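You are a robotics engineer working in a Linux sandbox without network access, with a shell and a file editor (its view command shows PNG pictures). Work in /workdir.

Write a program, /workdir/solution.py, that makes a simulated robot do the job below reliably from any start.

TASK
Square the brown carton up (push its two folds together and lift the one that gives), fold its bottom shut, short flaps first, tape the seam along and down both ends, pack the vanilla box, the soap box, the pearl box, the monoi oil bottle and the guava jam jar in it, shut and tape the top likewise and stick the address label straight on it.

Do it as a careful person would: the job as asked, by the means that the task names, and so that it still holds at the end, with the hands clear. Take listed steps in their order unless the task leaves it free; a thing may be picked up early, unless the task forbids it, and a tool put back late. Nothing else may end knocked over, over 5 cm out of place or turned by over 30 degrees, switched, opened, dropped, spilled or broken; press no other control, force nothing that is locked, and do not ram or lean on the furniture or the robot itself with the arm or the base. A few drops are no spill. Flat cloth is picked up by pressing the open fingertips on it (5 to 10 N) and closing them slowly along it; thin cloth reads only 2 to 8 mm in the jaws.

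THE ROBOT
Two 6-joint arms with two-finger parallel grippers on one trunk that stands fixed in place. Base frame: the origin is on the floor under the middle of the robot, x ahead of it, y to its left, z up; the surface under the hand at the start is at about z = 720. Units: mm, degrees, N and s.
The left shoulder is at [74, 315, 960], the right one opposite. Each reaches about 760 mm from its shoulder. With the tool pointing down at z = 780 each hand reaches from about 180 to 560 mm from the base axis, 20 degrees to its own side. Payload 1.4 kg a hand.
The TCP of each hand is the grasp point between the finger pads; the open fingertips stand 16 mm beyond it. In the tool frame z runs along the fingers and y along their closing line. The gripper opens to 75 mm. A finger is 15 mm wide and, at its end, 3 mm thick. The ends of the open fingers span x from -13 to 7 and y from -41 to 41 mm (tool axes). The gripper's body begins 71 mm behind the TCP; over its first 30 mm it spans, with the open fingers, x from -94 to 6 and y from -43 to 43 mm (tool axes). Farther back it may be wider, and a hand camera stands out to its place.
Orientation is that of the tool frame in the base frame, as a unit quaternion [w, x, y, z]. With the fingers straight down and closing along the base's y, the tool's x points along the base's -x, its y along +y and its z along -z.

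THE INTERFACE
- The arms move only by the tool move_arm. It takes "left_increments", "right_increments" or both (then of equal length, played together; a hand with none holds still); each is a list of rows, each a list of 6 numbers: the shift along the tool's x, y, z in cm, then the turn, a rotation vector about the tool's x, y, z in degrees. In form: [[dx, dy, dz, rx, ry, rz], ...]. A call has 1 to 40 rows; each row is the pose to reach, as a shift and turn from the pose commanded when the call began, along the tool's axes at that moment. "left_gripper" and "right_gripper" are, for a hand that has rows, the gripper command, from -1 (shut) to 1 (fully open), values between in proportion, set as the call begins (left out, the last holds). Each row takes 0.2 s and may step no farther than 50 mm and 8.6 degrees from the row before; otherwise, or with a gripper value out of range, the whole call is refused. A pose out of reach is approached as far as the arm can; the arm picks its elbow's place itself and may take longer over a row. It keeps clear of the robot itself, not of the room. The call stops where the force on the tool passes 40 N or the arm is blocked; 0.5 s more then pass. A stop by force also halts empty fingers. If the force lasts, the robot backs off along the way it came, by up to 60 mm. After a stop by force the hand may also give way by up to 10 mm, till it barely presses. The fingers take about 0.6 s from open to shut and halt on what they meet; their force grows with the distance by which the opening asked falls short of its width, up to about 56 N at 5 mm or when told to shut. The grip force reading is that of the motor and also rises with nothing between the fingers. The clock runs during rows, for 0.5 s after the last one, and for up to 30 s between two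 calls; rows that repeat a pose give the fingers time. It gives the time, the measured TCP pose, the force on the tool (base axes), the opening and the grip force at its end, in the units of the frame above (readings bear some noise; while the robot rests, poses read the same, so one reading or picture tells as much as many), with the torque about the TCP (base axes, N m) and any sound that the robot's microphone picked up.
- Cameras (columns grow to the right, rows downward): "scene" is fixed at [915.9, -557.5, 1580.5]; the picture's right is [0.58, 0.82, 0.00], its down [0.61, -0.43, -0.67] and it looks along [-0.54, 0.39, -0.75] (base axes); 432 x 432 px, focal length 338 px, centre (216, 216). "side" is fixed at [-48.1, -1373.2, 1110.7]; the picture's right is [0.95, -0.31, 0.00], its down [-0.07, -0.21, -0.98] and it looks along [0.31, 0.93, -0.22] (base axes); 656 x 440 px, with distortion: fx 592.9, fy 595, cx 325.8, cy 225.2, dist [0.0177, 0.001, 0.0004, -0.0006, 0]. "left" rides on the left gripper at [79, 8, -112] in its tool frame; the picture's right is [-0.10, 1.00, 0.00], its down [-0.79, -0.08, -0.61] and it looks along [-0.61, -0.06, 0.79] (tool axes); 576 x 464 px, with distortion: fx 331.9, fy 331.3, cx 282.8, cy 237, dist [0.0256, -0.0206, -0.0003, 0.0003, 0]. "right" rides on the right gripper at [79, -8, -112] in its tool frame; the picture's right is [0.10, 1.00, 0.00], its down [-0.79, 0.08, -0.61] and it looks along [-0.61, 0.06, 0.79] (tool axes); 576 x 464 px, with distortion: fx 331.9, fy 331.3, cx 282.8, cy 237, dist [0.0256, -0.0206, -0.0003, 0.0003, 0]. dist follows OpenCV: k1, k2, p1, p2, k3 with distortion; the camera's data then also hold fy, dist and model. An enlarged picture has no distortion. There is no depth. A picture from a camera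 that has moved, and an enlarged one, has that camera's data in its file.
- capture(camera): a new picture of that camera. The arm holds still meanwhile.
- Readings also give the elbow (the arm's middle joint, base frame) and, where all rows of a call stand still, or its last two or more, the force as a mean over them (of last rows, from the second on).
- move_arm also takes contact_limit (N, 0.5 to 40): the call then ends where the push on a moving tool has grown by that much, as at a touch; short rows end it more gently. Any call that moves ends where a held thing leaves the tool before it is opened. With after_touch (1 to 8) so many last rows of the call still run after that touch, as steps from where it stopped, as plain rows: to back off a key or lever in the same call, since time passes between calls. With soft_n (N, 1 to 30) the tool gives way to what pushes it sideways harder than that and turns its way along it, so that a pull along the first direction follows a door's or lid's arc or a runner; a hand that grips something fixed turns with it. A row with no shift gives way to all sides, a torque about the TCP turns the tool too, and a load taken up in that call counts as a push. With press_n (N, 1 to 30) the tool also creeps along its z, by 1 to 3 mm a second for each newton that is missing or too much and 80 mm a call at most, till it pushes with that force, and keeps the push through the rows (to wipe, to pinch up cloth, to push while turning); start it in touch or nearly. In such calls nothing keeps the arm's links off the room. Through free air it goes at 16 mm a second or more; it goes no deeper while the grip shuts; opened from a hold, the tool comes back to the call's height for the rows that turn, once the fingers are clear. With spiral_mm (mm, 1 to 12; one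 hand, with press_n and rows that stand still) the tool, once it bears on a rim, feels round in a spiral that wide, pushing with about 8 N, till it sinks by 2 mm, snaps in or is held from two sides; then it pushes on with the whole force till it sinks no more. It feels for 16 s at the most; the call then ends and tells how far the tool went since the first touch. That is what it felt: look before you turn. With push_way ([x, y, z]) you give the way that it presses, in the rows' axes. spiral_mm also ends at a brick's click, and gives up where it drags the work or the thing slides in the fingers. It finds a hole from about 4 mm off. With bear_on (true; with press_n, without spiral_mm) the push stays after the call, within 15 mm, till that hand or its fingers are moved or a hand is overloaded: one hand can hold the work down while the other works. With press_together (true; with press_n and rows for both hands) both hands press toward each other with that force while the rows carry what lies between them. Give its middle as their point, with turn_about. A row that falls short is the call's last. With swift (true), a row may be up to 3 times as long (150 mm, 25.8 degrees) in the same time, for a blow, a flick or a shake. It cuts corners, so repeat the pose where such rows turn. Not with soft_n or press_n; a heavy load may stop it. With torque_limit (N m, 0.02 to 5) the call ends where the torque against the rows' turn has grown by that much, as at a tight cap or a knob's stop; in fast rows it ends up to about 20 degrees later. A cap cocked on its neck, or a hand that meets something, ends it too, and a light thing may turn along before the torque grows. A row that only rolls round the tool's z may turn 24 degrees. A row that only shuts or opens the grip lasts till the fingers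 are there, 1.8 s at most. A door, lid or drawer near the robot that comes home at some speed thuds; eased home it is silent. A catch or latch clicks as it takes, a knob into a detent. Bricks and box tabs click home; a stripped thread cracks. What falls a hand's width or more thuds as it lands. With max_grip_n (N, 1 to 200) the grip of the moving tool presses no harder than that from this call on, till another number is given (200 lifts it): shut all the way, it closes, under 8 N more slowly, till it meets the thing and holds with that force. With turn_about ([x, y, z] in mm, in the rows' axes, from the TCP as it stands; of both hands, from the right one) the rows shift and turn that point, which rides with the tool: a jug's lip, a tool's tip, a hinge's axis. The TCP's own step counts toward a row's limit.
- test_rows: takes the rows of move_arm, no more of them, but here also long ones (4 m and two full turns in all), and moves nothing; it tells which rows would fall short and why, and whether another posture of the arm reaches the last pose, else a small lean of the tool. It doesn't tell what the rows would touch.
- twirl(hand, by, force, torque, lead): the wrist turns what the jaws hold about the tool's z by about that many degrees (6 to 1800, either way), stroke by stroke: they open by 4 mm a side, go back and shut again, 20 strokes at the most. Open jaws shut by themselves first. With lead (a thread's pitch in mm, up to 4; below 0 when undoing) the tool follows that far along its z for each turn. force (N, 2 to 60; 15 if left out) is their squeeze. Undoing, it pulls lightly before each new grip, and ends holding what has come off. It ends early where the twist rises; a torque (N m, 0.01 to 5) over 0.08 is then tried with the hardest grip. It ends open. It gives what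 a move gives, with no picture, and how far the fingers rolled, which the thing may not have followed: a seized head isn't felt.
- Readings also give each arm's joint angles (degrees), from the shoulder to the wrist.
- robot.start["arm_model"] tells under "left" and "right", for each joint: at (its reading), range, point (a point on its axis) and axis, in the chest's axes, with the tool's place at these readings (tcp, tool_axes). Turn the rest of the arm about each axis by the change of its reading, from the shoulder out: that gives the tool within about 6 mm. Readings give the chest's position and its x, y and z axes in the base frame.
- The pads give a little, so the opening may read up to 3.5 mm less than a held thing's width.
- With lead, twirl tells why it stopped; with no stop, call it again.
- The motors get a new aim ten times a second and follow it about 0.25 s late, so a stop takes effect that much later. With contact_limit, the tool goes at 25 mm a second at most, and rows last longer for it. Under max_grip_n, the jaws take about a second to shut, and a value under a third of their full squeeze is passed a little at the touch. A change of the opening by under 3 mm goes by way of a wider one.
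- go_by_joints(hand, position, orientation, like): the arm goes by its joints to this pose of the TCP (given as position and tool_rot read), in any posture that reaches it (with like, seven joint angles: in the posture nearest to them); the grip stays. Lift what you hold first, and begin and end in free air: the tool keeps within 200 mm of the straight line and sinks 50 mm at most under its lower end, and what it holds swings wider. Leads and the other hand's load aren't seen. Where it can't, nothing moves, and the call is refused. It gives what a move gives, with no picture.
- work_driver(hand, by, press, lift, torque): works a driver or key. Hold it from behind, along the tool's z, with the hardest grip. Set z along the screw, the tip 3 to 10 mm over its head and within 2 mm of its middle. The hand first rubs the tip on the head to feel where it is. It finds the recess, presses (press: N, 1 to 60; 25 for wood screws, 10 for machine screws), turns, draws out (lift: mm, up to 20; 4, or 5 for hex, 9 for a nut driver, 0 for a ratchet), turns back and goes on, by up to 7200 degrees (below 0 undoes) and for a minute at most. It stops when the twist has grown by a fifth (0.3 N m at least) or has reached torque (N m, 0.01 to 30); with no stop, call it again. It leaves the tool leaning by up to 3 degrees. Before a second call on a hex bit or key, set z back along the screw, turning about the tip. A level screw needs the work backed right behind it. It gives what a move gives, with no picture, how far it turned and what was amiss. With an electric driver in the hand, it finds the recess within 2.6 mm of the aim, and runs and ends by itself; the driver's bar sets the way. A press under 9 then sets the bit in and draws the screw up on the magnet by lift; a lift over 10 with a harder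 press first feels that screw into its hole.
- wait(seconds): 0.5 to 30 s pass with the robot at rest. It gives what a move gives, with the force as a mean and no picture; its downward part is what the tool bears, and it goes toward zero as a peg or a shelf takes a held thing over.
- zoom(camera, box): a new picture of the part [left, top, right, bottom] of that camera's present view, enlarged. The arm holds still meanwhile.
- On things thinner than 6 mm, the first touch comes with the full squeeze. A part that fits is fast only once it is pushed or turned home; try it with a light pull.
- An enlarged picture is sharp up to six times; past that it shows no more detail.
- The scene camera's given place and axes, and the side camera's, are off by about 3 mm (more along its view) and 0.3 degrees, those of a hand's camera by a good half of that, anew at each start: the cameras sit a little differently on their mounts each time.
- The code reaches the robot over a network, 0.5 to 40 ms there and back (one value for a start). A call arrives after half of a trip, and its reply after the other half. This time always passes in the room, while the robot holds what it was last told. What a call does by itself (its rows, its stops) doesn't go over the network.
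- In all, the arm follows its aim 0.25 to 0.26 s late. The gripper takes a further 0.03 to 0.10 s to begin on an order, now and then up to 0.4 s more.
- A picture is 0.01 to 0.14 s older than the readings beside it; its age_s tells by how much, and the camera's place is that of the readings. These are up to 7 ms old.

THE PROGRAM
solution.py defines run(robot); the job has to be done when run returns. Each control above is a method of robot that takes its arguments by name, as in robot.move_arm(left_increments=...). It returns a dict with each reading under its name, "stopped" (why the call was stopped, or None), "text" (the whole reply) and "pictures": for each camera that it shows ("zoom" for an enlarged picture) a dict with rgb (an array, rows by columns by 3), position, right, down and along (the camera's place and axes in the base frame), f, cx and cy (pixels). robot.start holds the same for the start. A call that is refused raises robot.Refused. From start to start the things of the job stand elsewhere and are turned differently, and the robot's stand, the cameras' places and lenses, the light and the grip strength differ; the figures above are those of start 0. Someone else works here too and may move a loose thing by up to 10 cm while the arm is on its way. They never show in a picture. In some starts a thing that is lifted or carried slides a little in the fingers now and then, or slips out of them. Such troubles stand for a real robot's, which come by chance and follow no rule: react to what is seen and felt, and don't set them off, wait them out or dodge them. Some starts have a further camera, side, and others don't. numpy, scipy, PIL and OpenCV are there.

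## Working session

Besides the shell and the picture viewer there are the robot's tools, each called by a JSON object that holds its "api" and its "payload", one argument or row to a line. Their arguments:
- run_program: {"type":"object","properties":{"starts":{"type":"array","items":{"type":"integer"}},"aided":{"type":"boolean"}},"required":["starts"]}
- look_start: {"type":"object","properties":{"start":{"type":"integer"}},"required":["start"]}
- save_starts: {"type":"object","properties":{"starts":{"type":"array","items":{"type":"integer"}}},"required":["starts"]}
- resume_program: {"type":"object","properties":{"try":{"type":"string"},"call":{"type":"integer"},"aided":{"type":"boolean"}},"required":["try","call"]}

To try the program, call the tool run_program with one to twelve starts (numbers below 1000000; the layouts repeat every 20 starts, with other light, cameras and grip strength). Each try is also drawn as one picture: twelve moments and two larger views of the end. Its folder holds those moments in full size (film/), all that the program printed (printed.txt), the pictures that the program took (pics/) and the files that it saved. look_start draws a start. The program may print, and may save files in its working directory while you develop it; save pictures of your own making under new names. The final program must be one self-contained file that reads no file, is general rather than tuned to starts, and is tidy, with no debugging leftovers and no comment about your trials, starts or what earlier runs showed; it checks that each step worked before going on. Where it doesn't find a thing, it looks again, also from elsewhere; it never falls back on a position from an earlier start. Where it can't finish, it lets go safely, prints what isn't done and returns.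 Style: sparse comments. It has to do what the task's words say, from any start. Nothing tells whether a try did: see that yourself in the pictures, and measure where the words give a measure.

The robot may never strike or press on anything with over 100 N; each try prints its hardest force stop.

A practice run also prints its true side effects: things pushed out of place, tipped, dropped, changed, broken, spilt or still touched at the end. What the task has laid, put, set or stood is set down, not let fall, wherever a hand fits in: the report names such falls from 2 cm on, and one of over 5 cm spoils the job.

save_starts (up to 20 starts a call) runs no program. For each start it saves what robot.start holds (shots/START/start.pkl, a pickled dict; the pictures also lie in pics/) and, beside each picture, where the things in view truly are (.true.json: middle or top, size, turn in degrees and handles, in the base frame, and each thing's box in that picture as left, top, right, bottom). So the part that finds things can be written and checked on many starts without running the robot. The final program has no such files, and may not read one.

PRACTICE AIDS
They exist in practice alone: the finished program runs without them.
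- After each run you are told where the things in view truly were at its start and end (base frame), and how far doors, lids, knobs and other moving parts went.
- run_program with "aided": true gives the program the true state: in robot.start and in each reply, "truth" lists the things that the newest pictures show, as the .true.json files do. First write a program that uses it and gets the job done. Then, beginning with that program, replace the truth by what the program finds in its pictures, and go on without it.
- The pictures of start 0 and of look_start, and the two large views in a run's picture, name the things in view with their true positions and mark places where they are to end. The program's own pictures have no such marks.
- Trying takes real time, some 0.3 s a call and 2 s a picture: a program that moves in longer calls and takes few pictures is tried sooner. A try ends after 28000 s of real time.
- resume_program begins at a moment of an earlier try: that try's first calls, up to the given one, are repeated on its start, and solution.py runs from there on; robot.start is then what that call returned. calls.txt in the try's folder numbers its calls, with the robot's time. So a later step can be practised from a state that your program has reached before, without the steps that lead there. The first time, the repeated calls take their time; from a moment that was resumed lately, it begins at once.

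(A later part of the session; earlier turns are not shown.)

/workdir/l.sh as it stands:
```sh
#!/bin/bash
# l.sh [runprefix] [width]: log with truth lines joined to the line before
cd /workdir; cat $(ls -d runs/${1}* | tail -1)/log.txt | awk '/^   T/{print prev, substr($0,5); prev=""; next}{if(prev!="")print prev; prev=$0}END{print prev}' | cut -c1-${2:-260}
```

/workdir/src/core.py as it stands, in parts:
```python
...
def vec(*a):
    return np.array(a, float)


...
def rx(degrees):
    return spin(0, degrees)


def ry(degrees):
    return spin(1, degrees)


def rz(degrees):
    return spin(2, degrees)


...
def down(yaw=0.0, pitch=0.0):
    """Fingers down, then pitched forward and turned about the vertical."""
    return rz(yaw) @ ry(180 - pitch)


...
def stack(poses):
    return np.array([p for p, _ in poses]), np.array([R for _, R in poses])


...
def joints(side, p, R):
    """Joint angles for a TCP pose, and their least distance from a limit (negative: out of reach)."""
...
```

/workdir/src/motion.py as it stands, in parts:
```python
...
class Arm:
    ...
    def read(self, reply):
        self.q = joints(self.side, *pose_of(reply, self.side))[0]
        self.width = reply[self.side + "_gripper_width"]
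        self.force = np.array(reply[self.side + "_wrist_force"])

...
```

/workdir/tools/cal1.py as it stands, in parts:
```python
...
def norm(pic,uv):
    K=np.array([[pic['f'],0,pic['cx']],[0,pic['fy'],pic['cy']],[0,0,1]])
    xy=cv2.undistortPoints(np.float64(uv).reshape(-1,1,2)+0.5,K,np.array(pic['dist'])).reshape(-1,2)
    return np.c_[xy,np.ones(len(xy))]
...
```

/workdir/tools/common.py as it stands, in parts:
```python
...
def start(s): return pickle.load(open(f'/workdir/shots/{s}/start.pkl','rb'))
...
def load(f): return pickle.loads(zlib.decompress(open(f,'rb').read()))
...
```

View /workdir/view/a.png

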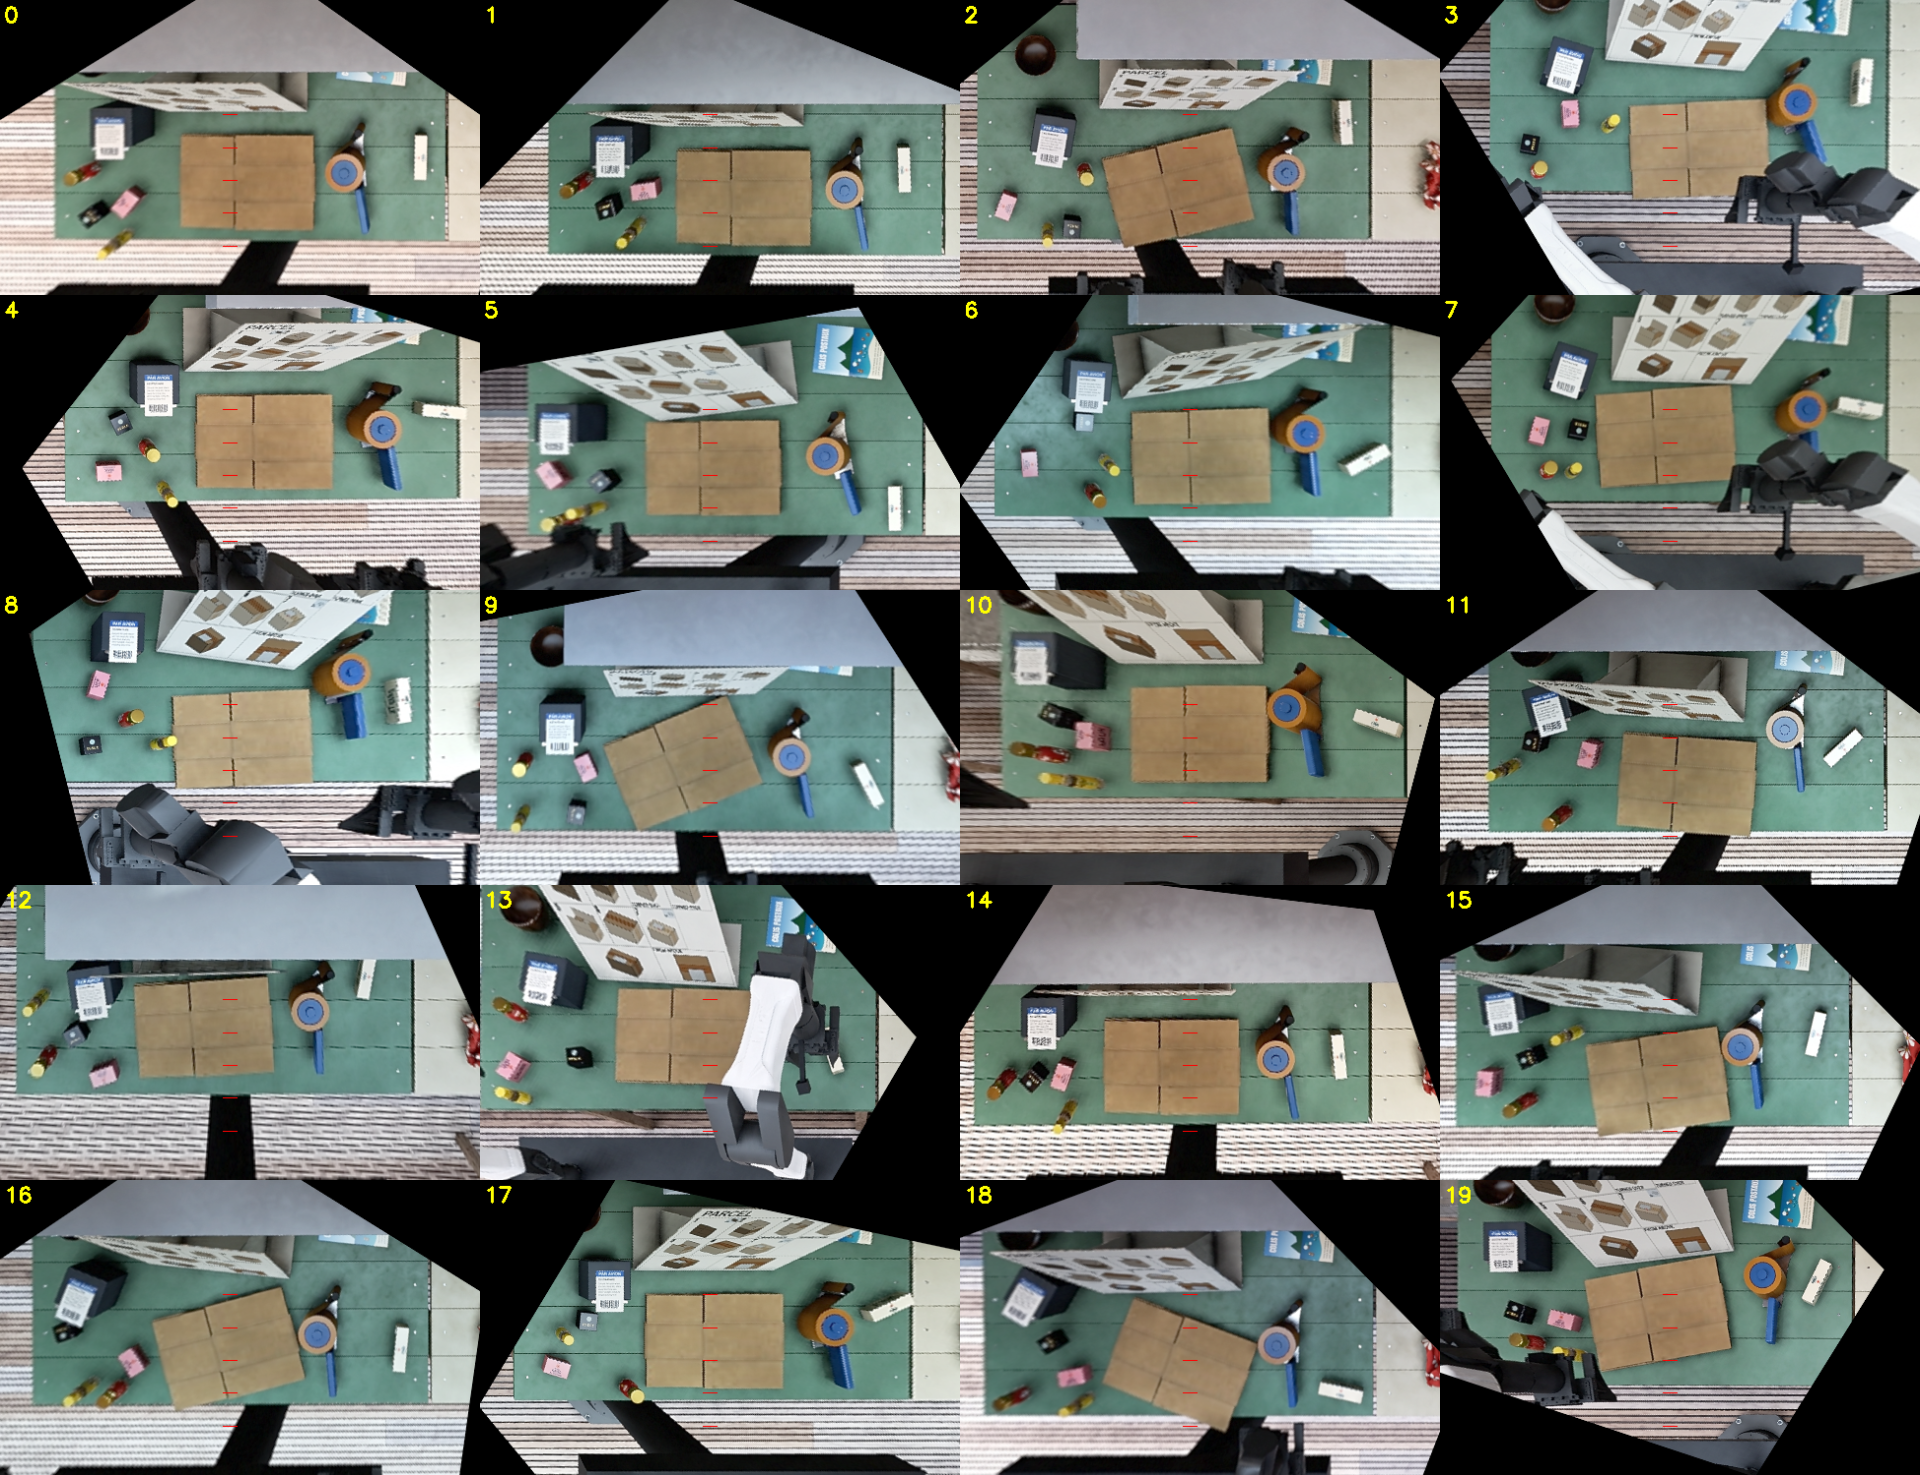

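```bash
cd /workdir && for r in 021 022 026 028 032 033 034 035; do echo "#### $r"; awk '/^def run\(/{f=1} f' runs/${r}_*/solution.py | cut -c1-330; done
```

```text
#### 021
def run(robot):
    g,_=resume(robot,'014_start0','sq')
    sh=-102
    for th in (100,118,135): go(g,th,np.interp(th,[100,130],[6,3]),sh,False,H=2)
    g.take(robot.wait(seconds=30));g.robot.n+=1;tr(g)
    g.right.push=None
    g.move(right=[V(th,30,sh,0,12) for th in (125,110,100,90)]+[V(90,30,sh,-40,30)],speed=80);tr(g)
    mark(g,'set')
    cc=vec(*TRUTH['brown carton']['centre']);cc[2]=807
    def both(dy,z,pitch,roll,F=0,dx=0,sp=80):
        for s in SIGN: g.arm[s].push=(vec(0,-SIGN[s]*F,0),T)
        g.move(**{s:side(s,cc+vec(dx,SIGN[s]*(122+dy),z),40,pitch,roll) for s in SIGN},speed=sp,grip={'left':0,'right':0});brief(g,'%d %d %d'%(z,pitch,roll));tr(g)
    both(30,130,70,0,sp=150)
    both(15,0,70,0);g.settle('left','right');both(0,0,70,0);both(0,0,70,0,7)
    both(0,70,70,0,7)
    both(0,80,100,0,7)
    both(0,80,70,0,7)
    both(0,80,70,30,7)
    both(0,80,70,60,7)
    snap(g,'a',cc,300,'side')
    both(0,80,70,0,7)
    both(0,80,70,-30,7)
    both(0,80,70,0,7)
#### 022
def run(robot):
    g,_=resume(robot,'021_start0','set')
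    cc=vec(*TRUTH['brown carton']['centre']);cc[2]=807
    both(g,cc+130*Z,30,60,-30,sp=150)
    both(g,cc,15,60,-30);g.settle('left','right');both(g,cc,0,60,-30);both(g,cc,0,60,-30,7)
    both(g,cc+60*Z,0,60,-30,7)
    c=vec(400,0,900)
    both(g,c,0,70,-15,7)
    both(g,c,0,80,15,7)
    both(g,c,0,90,52,7)
    c[2]=863
    both(g,c,0,90,52,7,sp=40)
    both(g,c,0,90,52,0);both(g,c,25,90,52,0)
    both(g,c+160*Z,50,90,0,0,dl=60)
    snap(g,'a',c,300,'side');snap(g,'a',c,250)
    mark(g,'up')
#### 026
def run(robot):
    g,_=resume(robot,'022_start0','up')
    for s in SIGN: g.arm[s].push=None
    sgo(g,[0],gap=25);g.settle('left','right')
    sgo(g,[0],gap=0)
    for th in (15,40,65,90): sgo(g,[th-10,th],F=5)
    for s in SIGN:
        sgo(g,[100,115,130,145,155],F=3,sides=[s]);g.take(g.robot.wait(seconds=6));tr(g)
        sgo(g,[130,110,102],'back',F=4,sides=[s])
    sgo(g,[80,70,50,20],'back',gap=10)
    g.move(left=tip(vec(330,280,1030),down(-30,20)),right=tip(C+vec(-30,-130,180),down(90,30)))
    K,yaw=centre()
    def pinch(K,yaw,dz=0): return K+rot(Z,yaw)@vec(0,87,126+dz),down(yaw,30)
    g.move(right=pinch(K,yaw,50),grip={'right':50});g.settle('right');g.move(right=pinch(K,yaw));g.grip('right',0,25);tr(g)
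    K2=vec(440,-50,861)
    g.move(right=[pinch(K,yaw,20)]+[pinch(K+(K2-K)*u,yaw+(20-yaw)*u,20) for u in (.25,.5,.75,1)],speed=80);log(chk(g));tr(g)
    g.move(right=pinch(K2,20,-1),speed=40);g.grip('right',50);tr(g)
    g.move(right=[pinch(K2,20,50),(lflap('right',K2,20,0,gap=25)[0][0]+70*Z,lflap('right',K2,20,0)[0][1])])
    K,yaw=centre()
    g.move(**{s:(lflap(s,K,yaw,0,gap=25)[0][0]+60*Z,lflap(s,K,yaw,0)[0][1]) for s in SIGN},grip={'left':0,'right':0},max_grip_n=200)
    lgo(g,K,yaw,[0],gap=20);g.settle('left','right');lgo(g,K,yaw,[0])
    for th in (10,30,50,70,90): lgo(g,K,yaw,[th-5,th],F=6)
    snap(g,'a',K+80*Z,300,'side')
    g.take(g.robot.wait(seconds=20));tr(g)
    lgo(g,K,yaw,[80,70,60,50,40,30],'back')
    g.take(g.robot.wait(seconds=3));tr(g)
    mark(g,'long')
    snap(g,'a',K,250)
#### 028
def run(robot):
    g,_=resume(robot,'026_start0','long')
    g.left.push=g.right.push=None
    g.move(**{s:(a.aim[0]+vec(0,0,60),a.aim[1]) for s,a in g.arm.items()});tr(g)
    K,yaw=centre()
    g.move(left=lflap('left',K,yaw,15,gap=10,r=130)[0],right=lflap('right',K,yaw,0,gap=30,r=120)[0])
    g.move(left=lflap('left',K,yaw,25,gap=10,r=72)[0],right=lflap('right',K,yaw,0,gap=25,r=70)[0])
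    g.move(right=lflap('right',K,yaw,0,gap=8,r=-5)[0]);g.settle('left','right');tr(g)
    lfold(g,K,yaw,'left',[45,60,75,90],0)
    g.right.push=None;g.left.push=(-12*Z,T);K,yaw=centre()
    g.move(left=g.left.aim,right=[lflap('right',K,yaw,0,gap=20,r=0)[0],lflap('right',K,yaw,0,gap=10,r=72)[0]]);tr(g)
    lfold(g,K,yaw,'right',[5,15,30,45,60,75,90],12)
    g.take(g.robot.wait(seconds=20));tr(g)
    K,yaw=centre()
    lgo(g,K,yaw,[80,70,60,50,40,30],'back',gap=5)
    K,yaw=centre()
    g.move(right=tip(vec(400,-300,1020),down(0,20)),grip={'right':50})
    g.move(left=straddle(K,yaw,-60,90),grip={'left':75});g.settle('left');tr(g)
    g.move(left=straddle(K,yaw,-60,35),speed=60);tr(g)
    g.left.push=(vec(0,0,-12),T)
    g.move(left=straddle(K,yaw,-60,0),speed=40,hold=2);brief(g,'held '+chk(g));tr(g)
    p,R=takegun(g)
    g.right.load=(vec(0,0,4.2),ingun(vec(20,0,0)))
    g.move(right=(p+vec(0,0,250),R),speed=100);gt(g,'up')
    K,yaw=centre();t=rot(Z,yaw+180)@X
    g.swing('right',gunpose(K-t*110+Z*110,gunR(yaw+180,40)),speed=120,turn=25);gt(g,'over '+chk(g));tr(g)
    mark(g,'gun')
    snap(g,'a',K+100*Z,300,'side');snap(g,'a',K+100*Z,300)
#### 032
def run(robot):
    g,_=resume(robot,'030_start0','gun')
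    roll=Tape(g);K,yaw=roll.K,roll.yaw
    g.left.push=(vec(0,0,-16),T);g.move(left=straddle(K,yaw,-98,-2))
    roll(-155,20,32);roll(-155,-35,27);g.settle('right')
    roll(-138,-35,27,(5,0));roll(-138,-35,27,(8,0))
    roll(-138,-10,27,(8,2));roll(-136,15,29,(4,2));roll(-128,24,30,(1,1));roll(-112,22,32,(2,0),pic='edge',at=-100)
    roll(-108,14,34,(2,-9));roll(-80,14,34,(2,-9));roll(-45,14,30,(2,-9),pic='top',at=-80)
    g.left.push=None
    g.move(left=[straddle(K,yaw,-110,50),tip(vec(280,260,1000),down(0,30))]);tr(g)
    mark(g,'started')
    roll(0,14,33,(2,-9));roll(50,14,33,(2,-9));roll(105,14,33,(2,-9),pic='end',at=0)
    mark(g,'end')
    roll(105,25,33,(0,0));roll(150,20,33,(0,0),pic='over',at=100)
#### 033
def run(robot):
    g,_=resume(robot,'032_start0','end')
    roll=Tape(g);K,yaw=roll.K,roll.yaw;t=roll.t
    hp=lambda h:tip(K+rot(Z,yaw)@vec(10,50,57.5+h),rot(Z,yaw-90)@down(0,40))
    g.move(left=hp(40),grip={'left':0});g.left.push=(-14*Z,T);g.move(left=hp(0),speed=50,hold=1);brief(g,chk(g))
    roll(120,13,35,(0,-8));roll(132,8,38,(-2,-5));
    g.left.push=(-14*Z+5*t,T);g.move(left=hp(0))
    roll(137,-5,42,(-5,-1));roll(137,-25,45,(-5,-1));roll(137,-48,48,(-5,-1),pic='wall',at=120)
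    mark(g,'wall')
    g.left.push=(-14*Z,T);g.move(left=hp(0))
    roll(160,-50,48);roll(170,-55,35,pic='a',at=120);roll(170,-55,20,pic='b',at=120);roll(175,-60,10,pic='c',at=120)
#### 034
def run(robot):
    g,_=resume(robot,'032_start0','end')
    roll=Tape(g);K,yaw=roll.K,roll.yaw;t=roll.t
    hp=lambda h:tip(K+rot(Z,yaw)@vec(20,45,57.5+h),rot(Z,yaw-90)@down(0,40))
    g.move(left=hp(40),grip={'left':0});g.move(left=hp(3),speed=60);g.left.push=(-8*Z,T);g.move(left=hp(0),speed=50,hold=1);brief(g,chk(g))
    roll(118,14,35,(0,-4));roll(125,22,38);roll(150,15,42);roll(150,-8,45)
    g.left.push=(-8*Z+3*t,T);g.move(left=hp(0))
    roll(138,-8,45,(-3,0));roll(138,-28,48,(-3,0));roll(138,-50,52,(-3,0),pic='wall',at=120)
    mark(g,'wall')
    g.left.push=(-8*Z,T);g.move(left=hp(0))
    roll(155,-50,48);roll(165,-55,35,pic='a',at=120);roll(170,-55,20,pic='b',at=120);roll(180,-60,5,pic='c',at=120)
#### 035
def run(robot):
    g,_=resume(robot,'034_start0','wall')
    roll=Tape(g);K,yaw=roll.K,roll.yaw;t=roll.t
    hp=lambda h:tip(K+rot(Z,yaw)@vec(20,45,57.5+h),rot(Z,yaw-90)@down(0,40))
    roll(145,-50,50);roll(145,-12,50)
    g.left.push=(-10*Z+5*t,T);g.move(left=hp(0))
    roll(137,-12,50,(-6,0));roll(137,-30,50,(-6,0));roll(137,-52,52,(-6,0),pic='wall',at=120)
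    roll(137,-52,44,(-6,0));roll(140,-52,36,(-6,0));roll(143,-52,28,(-6,0),pic='a',at=120);roll(146,-52,20,(-6,0))
    g.left.push=(-8*Z,T);g.move(left=hp(0))
    roll(175,-40,30,pic='b',at=120)
    roll(175,60,30,pic='c',at=120)
    mark(g,'cut')
```

```bash
cd /workdir && for r in 033 034 035; do echo "#### $r"; ./l.sh $r 170; done
```

```text
#### 033
m59,20 g151 l e[-23   9   2] F[-2  3 21] | r e[-5 -2 -1] F[ 0 -2  7]
120 13 35 (0, -8) m59,19 g169 at 118,1,11 psi35 F -2,1,9   t285 w=88 bbf=90 fbf=90 ftf=-7 lbf=90 rbf=90 C396,80,861 y-163 t90
132 8 38 (-2, -5) m59,18 g186 at 117,7,13 psi40 F -1,1,6   t286 w=88  C396,80,861 y-163 t90
137 -5 42 (-5, -1) m59,18 g198 at 97,19,17 psi49 F -0,-0,2   t289 w=88  C396,80,861 y-163 t90
137 -25 45 (-5, -1) m59,18 g205 at 91,18,14 psi54 F -1,0,4   t290 w=88  C396,80,861 y-163 t90
137 -48 48 (-5, -1) m59,17 g214 at 85,14,13 psi60 F -0,2,4   t292 w=88  C396,80,861 y-163 t90
   truth wall fbf=89.7 rbf=89.9 lbf=89.9 bbf=90.2 rw=87.8 lw=87.8 ftf=-7.7 [([396.0, 80.0, 861.0], -163.0, 90)]
   truth wall fbf=89.7 rbf=89.9 lbf=89.9 bbf=90.2 rw=87.8 lw=87.8 ftf=-7.7 [([396.0, 80.0, 861.0], -163.0, 90)]
MARK wall call 149
  ! 294.7 ['heard: rip']
160 -50 48 (0, 0) m59,15 g237 at 122,-2,9 psi59 F -2,2,6   t295 w=88  C396,79,861 y-163 t90
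170 -55 35 (0, 0) m59,16 g211 at 119,-17,9 psi48 F 0,0,5   t296 w=88  C396,79,861 y-163 t90
   truth a fbf=89.7 rbf=89.9 lbf=89.9 bbf=90.2 rw=87.8 lw=87.8 ftf=-7.8 [([396.0, 79.0, 861.0], -163.0, 90)]
   truth a fbf=89.7 rbf=89.9 lbf=89.9 bbf=90.2 rw=87.8 lw=87.8 ftf=-7.8 [([396.0, 79.0, 861.0], -163.0, 90)]
170 -55 20 (0, 0) m59,18 g168 at 111,-30,11 psi35 F -0,-0,9   t299 w=88 ftf=-8 C396,79,861 y-163 t90
   truth b fbf=89.8 rbf=89.9 lbf=89.9 bbf=90.2 rw=87.8 lw=87.8 ftf=-7.9 [([396.0, 79.0, 861.0], -163.0, 90)]
   truth b fbf=89.8 rbf=89.9 lbf=89.9 bbf=90.2 rw=87.8 lw=87.8 ftf=-7.9 [([396.0, 79.0, 861.0], -163.0, 90)]
175 -60 10 (0, 0) m59,19 g142 at 109,-40,10 psi26 F 1,0,12   t300 w=88  C396,79,861 y-163 t90
   truth c fbf=89.8 rbf=89.9 lbf=89.9 bbf=90.2 rw=87.8 lw=87.8 ftf=-7.9 [([396.0, 79.0, 861.0], -163.0, 90)]
   truth c fbf=89.8 rbf=89.9 lbf=89.9 bbf=90.2 rw=87.8 lw=87.8 ftf=-7.9 [([396.0, 79.0, 861.0], -163.0, 90)]
#### 034
m58,20 g158 l e[-1 -0  4] F[ 1  0 12] | r e[-6 -1 -1] F[1 1 7]
118 14 35 (0, -4) m58,19 g175 at 119,-2,14 psi35 F -1,2,7   t285 w=88 bbf=90 fbf=90 lbf=90 rbf=90 C392,91,861 y-163 t90
125 22 38 (0, 0) m58,19 g190 at 125,-0,21 psi38 F 0,1,1   t287 w=88  C392,91,861 y-163 t90
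150 15 42 (0, 0) m58,17 g222 at 151,1,13 psi41 F -0,2,2   t288 w=88  C392,91,861 y-163 t90
150 -8 45 (0, 0) m58,16 g226 at 153,3,-11 psi44 F -0,0,2   t290 w=88  C392,91,861 y-163 t90
  ! 292.0 ['heard: rip']
138 -8 45 (-3, 0) m58,17 g215 at 137,5,-16 psi44 F 3,-0,-0   t292 w=88  C392,91,861 y-162 t90
138 -28 48 (-3, 0) m58,17 g222 at 137,3,-26 psi48 F 2,1,2   t294 w=88  C392,91,861 y-162 t90
138 -50 52 (-3, 0) m58,11 g234 at 136,3,-50 psi52 F 0,1,2   t295 w=88  C392,91,861 y-162 t90
   truth wall fbf=89.7 lbf=89.9 bbf=90.2 rbf=89.9 lw=87.8 bw=92.2 rw=87.8 [([392.0, 91.0, 861.0], -162.0, 90)]
   truth wall fbf=89.7 lbf=89.9 bbf=90.2 rbf=89.9 lw=87.8 bw=92.2 rw=87.8 [([392.0, 91.0, 861.0], -162.0, 90)]
MARK wall call 152
155 -50 48 (0, 0) m58,15 g240 at 154,2,-51 psi48 F -0,-1,-1   t298 w=88  C392,90,861 y-162 t90
165 -55 35 (0, 0) m58,16 g215 at 166,2,-59 psi34 F 1,-0,-0   t300 w=88  C392,90,861 y-162 t90
   truth a fbf=89.7 lbf=89.9 bbf=90.2 rbf=89.9 lw=87.8 bw=92.2 rw=87.8 [([392.0, 90.0, 861.0], -162.0, 90)]
   truth a fbf=89.7 lbf=89.9 bbf=90.2 rbf=89.9 lw=87.8 bw=92.2 rw=87.8 [([392.0, 90.0, 861.0], -162.0, 90)]
170 -55 20 (0, 0) m58,18 g176 at 170,2,-59 psi19 F 2,-1,-1   t302 w=88  C392,90,861 y-162 t90
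   truth b fbf=89.7 lbf=89.9 bbf=90.1 rbf=89.9 lw=87.8 bw=92.2 rw=87.8 [([392.0, 90.0, 861.0], -162.0, 90)]
   truth b fbf=89.7 lbf=89.9 bbf=90.1 rbf=89.9 lw=87.8 bw=92.2 rw=87.8 [([392.0, 90.0, 861.0], -162.0, 90)]
180 -60 5 (0, 0) m58,20 g139 at 191,-11,-50 psi3 F 5,-2,3   t304 w=88  C392,90,861 y-162 t90
   truth c fbf=89.7 lbf=89.9 bbf=90.1 rbf=89.9 lw=87.8 bw=92.2 rw=87.8 [([392.0, 90.0, 861.0], -162.0, 90)]
   truth c fbf=89.7 lbf=89.9 bbf=90.1 rbf=89.9 lw=87.8 bw=92.2 rw=87.8 [([392.0, 90.0, 861.0], -162.0, 90)]
#### 035
145 -50 50 (0, 0) m58,14 g235 at 148,-0,-56 psi49 F 2,-1,-0   t297 w=88 bbf=90 fbf=90 lbf=90 rbf=90 C392,91,861 y-162 t90
145 -12 50 (0, 0) m58,20 g233 at 146,1,-16 psi49 F 0,-1,-1   t298 w=88  C392,91,861 y-162 t90
  ! 300.6 ['heard: rip']
137 -12 50 (-6, 0) m59,20 g225 at 136,5,-18 psi49 F 6,-1,0   t301 w=88  C392,91,861 y-162 t90
137 -30 50 (-6, 0) m59,19 g226 at 136,3,-30 psi50 F 5,1,2   t302 w=88  C392,91,861 y-162 t90
  ! 303.4 ['heard: rip']
137 -52 52 (-6, 0) m59,12 g234 at 136,1,-50 psi52 F 4,0,2   t303 w=88  C392,91,861 y-162 t90
   truth wall fbf=89.7 lbf=89.9 bbf=90.1 rbf=89.9 lw=87.8 bw=92.2 rw=87.8 [([392.0, 91.0, 861.0], -162.0, 90)]
   truth wall fbf=89.7 lbf=89.9 bbf=90.1 rbf=89.9 lw=87.8 bw=92.2 rw=87.8 [([392.0, 91.0, 861.0], -162.0, 90)]
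  ! 305.1 ['heard: snap']
137 -52 44 (-6, 0) m59,20 g212 at 136,1,-55 psi44 F 7,-1,-1   t305 w=88  C392,91,861 y-162 t90
140 -52 36 (-6, 0) m59,21 g193 at 138,-1,-52 psi36 F 10,-0,0   t307 w=88  C392,91,861 y-162 t90
143 -52 28 (-6, 0) m59,21 g173 at 140,-7,-45 psi29 F 9,-0,1   t308 w=88  C392,91,861 y-162 t90
   truth a fbf=89.7 lbf=89.8 bbf=90.1 rbf=89.8 lw=87.8 bw=92.2 rw=87.8 [([392.0, 91.0, 861.0], -162.0, 90)]
   truth a fbf=89.7 lbf=89.8 bbf=90.1 rbf=89.8 lw=87.8 bw=92.2 rw=87.8 [([392.0, 91.0, 861.0], -162.0, 90)]
146 -52 20 (-6, 0) m59,22 g153 at 143,-12,-39 psi22 F 10,-1,3   t310 w=88  C392,91,861 y-162 t90
175 -40 30 (0, 0) m59,20 g210 at 176,1,-41 psi30 F -1,1,1   t313 w=88  C400,93,861 y-158 t90
   truth b fbf=89.8 lbf=89.8 bbf=90.1 rbf=89.8 lw=87.8 bw=92.2 rw=87.8 [([400.0, 93.0, 861.0], -158.0, 90)]
   truth b fbf=89.8 lbf=89.8 bbf=90.1 rbf=89.8 lw=87.8 bw=92.2 rw=87.8 [([400.0, 93.0, 861.0], -158.0, 90)]
175 60 30 (0, 0) m59,20 g223 at 174,2,55 psi29 F 1,0,-2   t316 w=88  C400,93,861 y-158 t90
   truth c fbf=89.8 lbf=89.8 bbf=90.0 rbf=89.8 lw=87.8 bw=92.1 rw=87.8 [([400.0, 93.0, 861.0], -158.0, 90)]
   truth c fbf=89.8 lbf=89.8 bbf=90.0 rbf=89.8 lw=87.8 bw=92.1 rw=87.8 [([400.0, 93.0, 861.0], -158.0, 90)]
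MARK cut call 173
```

```bash
cd /workdir && cat > tools/k7.py <<'EOF'
exec(open('tools/common.py').read())
ROLLER=vec(141.5,-50.5,0)
def gunpose(K,yaw,a,z,psi,beta,grasp):
    Rg=rz(yaw)@ry(-psi)@np.array([[0,1,0],[0,0,-1],[-1,0,0.]])
    return K+rz(yaw)@vec(a,0,z)-Rg@(ROLLER-grasp),Rg@down(0,beta)
path=[(150,20,24),(150,-45,20),(137,-45,20),(137,-5,24),(112,14,30),(0,14,33),(-115,14,35),(-150,15,42),(-137,-12,50),(-137,-52,51),(-137,-52,40)]
print(gunpose(vec(400,0,918),0,0,14,30,40,vec(-48,-17,-5)))
for top in (918.5,835):
 for beta in (25,40,55):
  for x in (380,410,440,470,500):
    res=[]
    for y in range(-120,81,20):
      for yaw in range(-30,61,5):
        P=stack([gunpose(vec(x,y,top),yaw,*k,beta,vec(-48,-17,-5)) for k in path]);q,m=joints('right',*P)
        res.append((round(m.min(),1),y,yaw,m.argmin()))
    res.sort(reverse=True)
    print(top,beta,x,res[0],[max(r for r in res if r[1]==y) for y in (-80,-40,0,40)])
EOF
python3 tools/k7.py | sed 's/np.float64//g; s/np.int64//g; s/[()]//g'
```

```text
array[ 334.3,    5. , 1112.9], array[[-0.4,  0.9,  0.3],
       [ 0.6,  0. ,  0.8],
       [ 0.7,  0.5, -0.6]]
918.5 25 380 9.9, -120, 5, 7 [8.4, -80, 10, 9, 6.8, -40, 15, 9, 3.6, 0, 15, 9, -2.4, 40, 20, 0]
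918.5 25 410 12.1, -120, 5, 9 [6.0, -80, 10, 0, 4.3, -40, 10, 9, -0.8, 0, 10, 7, -4.8, 40, 15, 0]
918.5 25 440 5.2, -120, 0, 9 [3.8, -80, 5, 0, 1.5, -40, 5, 7, -4.7, 0, 5, 7, -7.6, 40, 10, 0]
918.5 25 470 3.2, -120, -5, 7 [1.4, -80, 0, 0, -3.5, -40, 0, 7, -7.9, 0, 0, 6, -10.6, 40, 5, 0]
918.5 25 500 -2.3, -80, -5, 7 [-2.3, -80, -5, 7, -7.2, -40, -5, 6, -11.2, 0, -5, 6, -14.0, 40, 0, 0]
918.5 40 380 10.6, -100, 10, 9 [8.2, -80, 15, 0, 7.5, -40, 15, 9, 1.5, 0, 15, 7, -4.6, 40, 15, 7]
918.5 40 410 6.9, -120, 5, 9 [4.0, -80, 10, 0, 3.5, -40, 10, 0, -2.8, 0, 10, 7, -7.3, 40, 10, 7]
918.5 40 440 6.8, -120, 0, 0 [-0.1, -80, 5, 0, -0.7, -40, 5, 0, -6.2, 0, 5, 7, -9.8, 40, 5, 7]
918.5 40 470 0.5, -120, -5, 7 [-4.3, -80, 0, 0, -4.9, -40, 0, 0, -9.1, 0, 0, 7, -12.1, 40, 0, 7]
918.5 40 500 -5.0, -120, -10, 7 [-8.6, -80, -5, 0, -9.3, -40, -5, 0, -11.7, 0, -5, 7, -15.3, 40, -5, 0]
918.5 55 380 1.0, -60, 15, 9 [0.3, -80, 15, 9, -3.6, -40, 20, 0, -7.7, 0, 20, 0, -12.5, 40, 15, 7]
918.5 55 410 0.9, -120, 10, 0 [-0.1, -80, 10, 0, -6.2, -40, 10, 9, -11.0, 0, 10, 7, -14.4, 40, 10, 7]
918.5 55 440 -4.7, -120, 5, 0 [-5.6, -80, 5, 0, -8.6, -40, 5, 7, -13.3, 0, 5, 7, -17.2, 40, 5, 0]
918.5 55 470 -8.6, -120, -5, 9 [-11.2, -80, 0, 0, -13.5, -40, 0, 0, -17.3, 0, 0, 0, -22.5, 40, 0, 0]
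918.5 55 500 -12.4, -120, -10, 7 [-16.9, -80, -5, 0, -19.2, -40, -5, 0, -22.9, 0, -5, 0, -26.9, 40, -10, 7]
835 25 380 10.1, -60, 20, 9 [4.0, -80, 15, 9, 6.3, -40, 25, 1, 2.6, 0, 25, 9, -2.7, 40, 25, 9]
835 25 410 9.6, -120, 10, 9 [8.0, -80, 15, 9, 2.9, -40, 20, 1, -1.9, 0, 20, 9, -1.3, 40, 20, 9]
835 25 440 6.0, -120, 10, 1 [-2.0, -80, 15, 1, -0.1, -40, 15, 1, -1.3, 0, 15, 9, -2.6, 40, 10, 7]
835 25 470 1.1, -120, 5, 9 [-4.8, -80, 5, 9, -3.1, -40, 10, 1, -1.7, 0, 5, 7, -6.0, 40, 10, 1]
835 25 500 -0.5, -60, 0, 9 [-1.8, -80, 0, 9, -0.9, -40, 0, 7, -5.8, 0, 0, 6, -9.6, 40, 5, 1]
835 40 380 8.4, -60, 25, 7 [6.6, -80, 20, 7, 6.6, -40, 25, 9, 0.7, 0, 30, 0, -4.3, 40, 30, 1]
835 40 410 8.8, -80, 20, 0 [8.8, -80, 20, 0, -0.2, -40, 20, 9, -3.9, 0, 25, 0, -3.4, 40, 20, 9]
835 40 440 3.6, -100, 15, 0 [2.7, -80, 15, 9, -3.4, -40, 15, 9, -3.6, 0, 15, 9, -3.1, 40, 10, 7]
835 40 470 -1.3, -100, 10, 0 [-1.6, -80, 10, 9, -2.9, -40, 10, 9, -2.2, 0, 5, 7, -6.2, 40, 5, 7]
835 40 500 -1.2, -40, 0, 7 [-3.3, -80, 0, 9, -1.2, -40, 0, 7, -5.8, 0, 0, 7, -9.0, 40, 0, 7]
835 55 380 8.5, -40, 30, 0 [6.6, -80, 20, 9, 8.5, -40, 30, 0, 2.7, 0, 30, 9, -1.5, 40, 25, 9]
835 55 410 9.7, -100, 20, 9 [5.8, -80, 20, 9, 2.3, -40, 25, 0, -1.6, 0, 20, 9, -2.2, 40, 20, 0]
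835 55 440 6.9, -120, 15, 0 [1.0, -80, 15, 9, -1.3, -40, 15, 9, -1.8, 0, 15, 0, -7.7, 40, 15, 0]
835 55 470 0.3, -120, 10, 0 [-0.8, -80, 10, 0, -2.3, -40, 5, 7, -7.7, 0, 5, 7, -11.5, 40, 5, 7]
835 55 500 -0.4, -100, 0, 9 [-0.6, -80, 0, 0, -6.5, -40, 0, 7, -10.9, 0, 0, 7, -14.2, 40, 0, 7]
```

```bash
cd /workdir && cat > tools/k8.py <<'EOF'
exec(open('tools/k7.py').read().split('print(gunpose')[0])
for k in path:
    P=gunpose(vec(419,8,918.5),18,*k,40,vec(-48,-17,-5));q,m=joints('right',*P);print(k,P[0],q,m.round(1))
EOF
python3 tools/k8.py; sed -n '/^LIMITS/,/^def forward/p' old/src1/core.py; sed -n '/def margin/,/def /p' old/src1/motion.py; python3 -c "
import pickle
a=pickle.load(open('/workdir/shots/0/start.pkl','rb'))['arm_model']['right'];print(a)"
```

```text
(150, 20, 24) [ 515.9   44.7 1125.2] [21.5 56.9 13.8 81.6 41.5 94.8] -16.6
(150, -45, 20) [ 528.4   48.8 1063. ] [21.4 63.4 13.8 79.1 41.3 94.8] -11.9
(137, -45, 20) [ 516.    44.8 1063. ] [21.5 62.8 13.8 79.7 41.3 95. ] -6.0
(137, -5, 24) [ 503.6   40.7 1100.2] [21.6 58.4 13.8 80.  41.6 95. ] -4.3
(112, 14, 30) [ 461.5   27.1 1113.4] [22.  32.  59.4 54.7 42.1 95.2] 18.2
(0, 14, 33) [ 346.   -10.5 1109.7] [ 23.6   1.2 101.4  39.4  43.2  96.8] 21.2
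(-115, 14, 35) [ 230.8  -47.9 1106.9] [ 27.  -27.1 124.8  39.7  45.6 100.3] 17.7
(-150, 15, 42) [ 177.9  -65.1 1096.7] [ 31.  -44.7 137.   36.6  49.5 102.7] 15.3
(-137, -12, 50) [ 169.6  -67.8 1054. ] [ 32.6 -52.9 152.   22.6  51.9 101.9] 16.1
(-137, -52, 51) [ 167.1  -68.6 1011.8] [ 33.  -54.4 162.3  12.8  52.4 101.9] 12.7
(-137, -52, 40) [ 195.7  -59.3 1033.2] [ 29.3 -39.2 148.9  21.8  47.9 101.7] 16.3
LIMITS = np.array([[-148, 173], [-88, 118], [2, 175], [-88, 88], [2, 178], [-118, 118]], float)
WRIST = np.array([44.0, 0.0, 166.3])


def vec(*a):
    return np.array(a, float)


def unit(v):
    return np.asarray(v, float) / (np.linalg.norm(v) + 1e-12)


def rot(axis, degrees):
    return Rotation.from_rotvec(unit(axis) * np.radians(degrees)).as_matrix()


def rotvec(R):
    return np.degrees(Rotation.from_matrix(R).as_rotvec())


def from_rotvec(v):
    return Rotation.from_rotvec(np.radians(v)).as_matrix()


def tool(z, y):
    """Tool axes with the fingers along z, closing along y."""
    z = unit(z)
    y = unit(y - np.dot(y, z) * z)
    return np.column_stack([np.cross(y, z), y, z])


def down(yaw=0.0, pitch=0.0):
    """Fingers down, then pitched forward and turned about the vertical."""
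    return rot(Z, yaw) @ rot(Y, -pitch) @ tool(-Z, Y)


def joints(side, p, R):
    """Joint angles for a TCP pose, and their least distance from a limit (negative: out of reach)."""
    s = SIGN[side]
    w = p - R @ WRIST - vec(60, 300 * s, 960)
    yaw = np.arctan2(w[1], w[0])
    Ra = rot(Z, -np.degrees(yaw)) @ R
    swing = np.arcsin(np.clip(Ra[1, 2], -1, 1))
    pitch = np.arctan2(-Ra[2, 2], Ra[0, 2])
    if pitch < -np.pi / 2:
        pitch += 2 * np.pi
    Rw = rot(Z, -np.degrees(swing)) @ rot(Y, -np.degrees(pitch)) @ Ra
    roll = np.arctan2(Rw[2, 1], Rw[1, 1])
    r = np.hypot(w[0], w[1]) - 20 - 74 * np.cos(pitch)
    h = w[2] + 74 * np.sin(pitch)
    a, b, d = 264.0, np.hypot(245, 60), np.hypot(r, h)
    over = d - (a + b - 4)
    d = np.clip(d, 20, a + b - 1e-6)
    shoulder = np.arctan2(r, h) - np.arccos(np.clip((a * a + d * d - b * b) / (2 * a * d), -1, 1))
    elbow = np.pi - np.arccos(np.clip((a * a + b * b - d * d) / (2 * a * b), -1, 1)) + np.arctan2(60, 245)
    q = np.degrees([-s * yaw, shoulder, elbow, pitch - shoulder - elbow + np.pi / 2, np.pi / 2 + s * swing, -s * roll])
    return q, min((q - LIMITS[:, 0]).min(), (LIMITS[:, 1] - q).min(), -over / 2)


def pose_of(reply, side):
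    w, x, y, z = reply[side + "_tool_rot"]
    return np.array(reply[side + "_position"], float), Rotation.from_quat([x, y, z, w]).as_matrix()


def forward(side, q):
    def margin(self, p, R):
        q, m = joints(self.side, p - self.cal[6:9], R)
        q = q - self.cal[:6]
        return min(m + 2, (q - LIMITS[:, 0]).min(), (LIMITS[:, 1] - q).min())

    def give(self, q, R):
{'at': [44.25, 16.92, 0.0, 86.78, 75.51, 90.65, 44.01], 'range': [[-148.0, 173.0], [-88.0, 118.0], [0.0, 0.0], [2.0, 175.0], [-88.0, 88.0], [2.0, 178.0], [-118.0, 118.0]], 'point': [[60.0, -300.0, -40.9], [74.3, -286.0, 0.0], [74.3, -286.0, 0.0], [129.3, -232.4, 252.6], [310.0, -56.4, 252.9], [339.0, -28.1, 179.4], [311.4, -55.7, 143.6]], 'axis': [[0.0, 0.0, 1.0], [-0.6978, 0.7163, 0.0], [0.0, 0.0, 0.0], [-0.6978, 0.7163, 0.0], [-0.6978, 0.7163, 0.0], [-0.7162, -0.6977, -0.0139], [0.018, 0.0015, -0.9998]], 'slides': [False, False, False, False, False, False, False], 'tcp': [269.8, -55.6, 11.8], 'tool_axes': [[-0.9998, -0.0042, -0.018], [-0.0042, 1.0, 0.0015], [0.018, 0.0015, -0.9998]]}
```

```bash
cd /workdir && cat > tools/k8.py <<'EOF'
exec(open('tools/k7.py').read().split('print(gunpose')[0])
path=[(146,18,32),(146,-42,21),(137,-42,21),(137,-5,30),(112,14,33),(0,14,33),(-115,14,30),(-146,15,36),(-137,-12,44),(-137,-48,49),(-137,-48,40)]
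for top in (918.5,835):
 for beta in (5,20,35):
  for x in (370,400,430,460,490):
    res=[]
    for y in range(-200,41,40):
      for yaw in np.arange(-30,51,2.):
        P=stack([gunpose(vec(x,y,top),yaw,*k,beta,vec(-45-(40-beta)*.6,-17,-5)) for k in path]);q,m=joints('right',*P)
        m=np.minimum(m+2,165-q[:,2])
        res.append((int(round(m.min())),y,int(yaw),int(m.argmin())))
    print(top,beta,x,' | '.join('%3d y%d s%d i%d'%max(r for r in res if r[1]==y) for y in range(-200,41,40)))
EOF
python3 tools/k8.py
```

```text
918.5 5 370   0 y-200 s-12 i9 |   0 y-160 s-4 i9 |   2 y-120 s4 i7 |  -4 y-80 s10 i9 |  -2 y-40 s18 i7 |   2 y0 s22 i9 |   1 y40 s26 i9
918.5 5 400  -3 y-200 s-10 i7 |  -5 y-160 s-4 i9 |   3 y-120 s4 i9 |   3 y-80 s10 i9 |   3 y-40 s16 i9 |   1 y0 s20 i1 |   0 y40 s22 i9
918.5 5 430  -3 y-200 s-10 i9 |  -1 y-160 s-2 i7 |   3 y-120 s4 i9 |   0 y-80 s10 i1 |  -1 y-40 s14 i1 |  -1 y0 s16 i9 |  -5 y40 s20 i1
918.5 5 460   3 y-200 s-8 i9 |   3 y-160 s-2 i9 |  -1 y-120 s2 i9 |  -3 y-80 s6 i9 |  -1 y-40 s10 i9 |  -3 y0 s14 i1 | -11 y40 s16 i6
918.5 5 490   1 y-200 s-8 i1 |  -1 y-160 s-4 i9 |  -2 y-120 s0 i9 |  -1 y-80 s4 i6 |  -5 y-40 s8 i6 | -12 y0 s12 i1 | -16 y40 s12 i6
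918.5 20 370 -19 y-200 s-16 i9 |   5 y-160 s-4 i9 |   4 y-120 s4 i9 |   6 y-80 s12 i9 |  10 y-40 s20 i9 |   4 y0 s24 i1 |   0 y40 s24 i9
918.5 20 400   4 y-200 s-10 i9 |   6 y-160 s-2 i9 |   8 y-120 s6 i9 |   8 y-80 s12 i9 |   4 y-40 s18 i1 |   0 y0 s20 i1 |   0 y40 s18 i9
918.5 20 430   5 y-200 s-8 i9 |  10 y-160 s0 i9 |  10 y-120 s6 i9 |   5 y-80 s10 i9 |   1 y-40 s12 i9 |   0 y0 s14 i9 |   0 y40 s14 i1
918.5 20 460   9 y-200 s-6 i9 |   5 y-160 s0 i1 |   2 y-120 s4 i1 |   1 y-80 s6 i9 |   1 y-40 s8 i9 |   1 y0 s8 i7 |  -5 y40 s10 i1
918.5 20 490   4 y-200 s-8 i1 |   2 y-160 s-4 i9 |   0 y-120 s-2 i9 |   0 y-80 s0 i9 |   0 y-40 s2 i7 |  -3 y0 s4 i1 |  -8 y40 s4 i6
918.5 35 370 -35 y-200 s20 i7 | -28 y-160 s4 i8 |   8 y-120 s6 i9 |   9 y-80 s14 i9 |  11 y-40 s22 i9 |   6 y0 s24 i1 |   2 y40 s24 i1
918.5 35 400   0 y-200 s-8 i9 |  10 y-160 s0 i9 |  11 y-120 s8 i9 |  10 y-80 s16 i1 |   6 y-40 s18 i1 |   3 y0 s18 i9 |   3 y40 s16 i9
918.5 35 430   9 y-200 s-6 i9 |  11 y-160 s2 i9 |   9 y-120 s8 i1 |   5 y-80 s10 i9 |   3 y-40 s12 i9 |   2 y0 s12 i1 |  -2 y40 s12 i1
918.5 35 460   9 y-200 s-4 i1 |   7 y-160 s0 i1 |   4 y-120 s4 i1 |   3 y-80 s4 i9 |   2 y-40 s6 i1 |   0 y0 s6 i1 |  -5 y40 s6 i7
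918.5 35 490   4 y-200 s-8 i1 |   3 y-160 s-6 i9 |   2 y-120 s-2 i1 |   3 y-80 s-2 i9 |   0 y-40 s0 i1 |  -5 y0 s0 i7 |  -9 y40 s2 i1
835 5 370  -8 y-200 s-10 i7 |  -5 y-160 s-2 i9 |  -3 y-120 s6 i7 |   2 y-80 s12 i9 |   4 y-40 s18 i9 |   4 y0 s24 i9 |  -3 y40 s28 i1
835 5 400  -5 y-200 s-8 i7 |   0 y-160 s-2 i9 |   0 y-120 s6 i7 |   4 y-80 s12 i4 |   0 y-40 s18 i1 |  -3 y0 s22 i1 |  -3 y40 s24 i9
835 5 430   3 y-200 s-8 i9 |   2 y-160 s-2 i9 |   2 y-120 s4 i9 |   3 y-80 s10 i9 |  -6 y-40 s16 i1 |  -4 y0 s18 i9 |  -2 y40 s20 i6
835 5 460   3 y-200 s-6 i7 |   3 y-160 s-2 i9 |   3 y-120 s4 i9 |  -4 y-80 s8 i9 |  -4 y-40 s12 i9 |  -3 y0 s14 i6 |  -6 y40 s18 i1
835 5 490  -4 y-200 s-6 i1 |   2 y-160 s-2 i1 |  -4 y-120 s2 i9 |  -3 y-80 s6 i9 |  -3 y-40 s10 i1 |  -6 y0 s12 i6 | -12 y40 s14 i6
835 20 370 -11 y-200 s-8 i9 |  -7 y-160 s2 i7 |  -2 y-120 s10 i9 |   3 y-80 s18 i9 |   7 y-40 s24 i9 |   7 y0 s28 i1 |   0 y40 s30 i9
835 20 400  -3 y-200 s-4 i9 |   0 y-160 s4 i7 |   3 y-120 s10 i9 |   8 y-80 s18 i7 |   6 y-40 s22 i1 |   1 y0 s24 i9 |  -4 y40 s26 i1
835 20 430   4 y-200 s-2 i9 |   5 y-160 s4 i9 |   7 y-120 s12 i7 |   5 y-80 s14 i9 |   2 y-40 s18 i1 |  -3 y0 s20 i9 |  -4 y40 s20 i9
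835 20 460   8 y-200 s0 i7 |   7 y-160 s4 i1 |   4 y-120 s8 i1 |  -1 y-80 s12 i1 |  -3 y-40 s14 i9 |  -5 y0 s14 i9 |  -3 y40 s14 i1
835 20 490   3 y-200 s-4 i9 |  -1 y-160 s2 i1 |  -3 y-120 s4 i9 |  -5 y-80 s8 i1 |  -5 y-40 s8 i9 |  -3 y0 s8 i9 |  -3 y40 s8 i1
835 35 370 -15 y-200 s20 i7 |  -6 y-160 s4 i9 |  -1 y-120 s14 i9 |   4 y-80 s24 i7 |   9 y-40 s30 i9 |   5 y0 s32 i9 |  -3 y40 s34 i1
835 35 400  -2 y-200 s0 i7 |   1 y-160 s8 i9 |   5 y-120 s16 i9 |   9 y-80 s24 i7 |   6 y-40 s26 i1 |   0 y0 s28 i1 |  -5 y40 s28 i1
835 35 430   4 y-200 s4 i7 |   7 y-160 s10 i9 |   9 y-120 s16 i9 |   4 y-80 s20 i1 |   0 y-40 s22 i1 |  -4 y0 s22 i9 |  -7 y40 s22 i1
835 35 460   9 y-200 s4 i9 |   7 y-160 s8 i9 |   4 y-120 s12 i1 |  -2 y-80 s14 i9 |  -4 y-40 s16 i9 |  -6 y0 s16 i9 |  -4 y40 s8 i9
835 35 490   2 y-200 s0 i9 |   0 y-160 s4 i9 |  -3 y-120 s8 i1 |  -5 y-80 s10 i1 |  -6 y-40 s10 i9 |  -4 y0 s2 i9 |  -3 y40 s6 i1
```

```bash
cd /workdir && cat > tools/k8.py <<'EOF'
exec(open('tools/common.py').read())
ROLLER=vec(141.5,-50.5,0);G=np.array([[0,1,0],[0,0,-1],[-1,0,0.]])
def gunpose(K,yaw,a,z,psi,beta,grasp,skew,tilt):
    Rg=rz(yaw+skew)@rx(tilt)@ry(-psi)@G
    return K+rz(yaw)@vec(a,0,z)-Rg@(ROLLER-grasp),Rg@down(0,beta)
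far=[(146,18,32),(146,-42,21),(137,-5,30)];near=[(-146,15,36),(-137,-12,44),(-137,-48,49),(-137,-48,40)]
def m(path,K,yaw,sk,ti,beta=35):
    q,m=joints('right',*stack([gunpose(K,yaw,*k,beta,vec(-48,-17,-5),sk,ti) for k in path]));return np.minimum(m+2,165-q[:,2]).min(),q
for top,x,y,yaw in[(918.5,430,-40,12),(918.5,460,-120,4),(835,430,-40,22),(835,460,-120,12),(835,400,-80,16)]:
    print(top,x,y,yaw,m(near,vec(x,y,top),yaw,0,0)[1][[0,2]].round(),m(far,vec(x,y,top),yaw,0,0)[1][1].round())
    for path in far,near:
        print('   skew',[int(m(path,vec(x,y,top),yaw,s,0)[0]) for s in(-10,-5,0,5,10)],'tilt',[int(m(path,vec(x,y,top),yaw,0,s)[0]) for s in(-10,-5,0,5,10)])
EOF
python3 tools/k8.py
```

```text
918.5 430 -40 12 [[ 20. -39. 133.  42.  40. 100.]
 [ 22. -56. 162.  18.  43. 100.]] [14. 54. 34. 69. 36. 94.]
   skew [10, 14, 3, -7, -18] tilt [-3, 0, 3, 7, 10]
   skew [0, 1, 3, 6, 12] tilt [10, 6, 3, 0, -3]
918.5 460 -120 4 [[  2. -38. 131.  53.  34.  87.]
 [  1. -55. 159.  30.  33.  87.]] [ 3. 54. 33. 73. 35. 89.]
   skew [14, 14, 3, -7, -19] tilt [-1, 0, 3, 5, 7]
   skew [0, 2, 5, 10, 17] tilt [10, 8, 5, 4, 3]
835 430 -40 22 [[  5. -21. 139.  52.  28.  60.]
 [  1. -19. 163.  20.  23.  52.]] [16. 73. 14. 80. 33. 80.]
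   skew [21, 11, 0, -12, -24] tilt [0, 0, 0, -1, -3]
   skew [-11, -5, 2, 10, 18] tilt [0, 0, 2, 5, 11]
835 460 -120 12 [[ -9. -20. 138.  60.  28.  51.]
 [-15. -16. 161.  33.  22.  38.]] [ 5. 64. 33. 73. 33. 78.]
   skew [23, 15, 3, -8, -20] tilt [4, 4, 3, 2, 0]
   skew [-10, -3, 4, 12, 13] tilt [0, 1, 4, 8, 12]
835 400 -80 16 [[ -2. -36. 146.  60.  28.  59.]
 [ -9. -37. 170.  39.  22.  44.]] [11. 46. 66. 54. 34. 82.]
   skew [19, 28, 26, 14, 2] tilt [25, 26, 26, 26, 21]
   skew [-14, -11, -4, 2, 8] tilt [-6, -6, -4, 0, 3]
```

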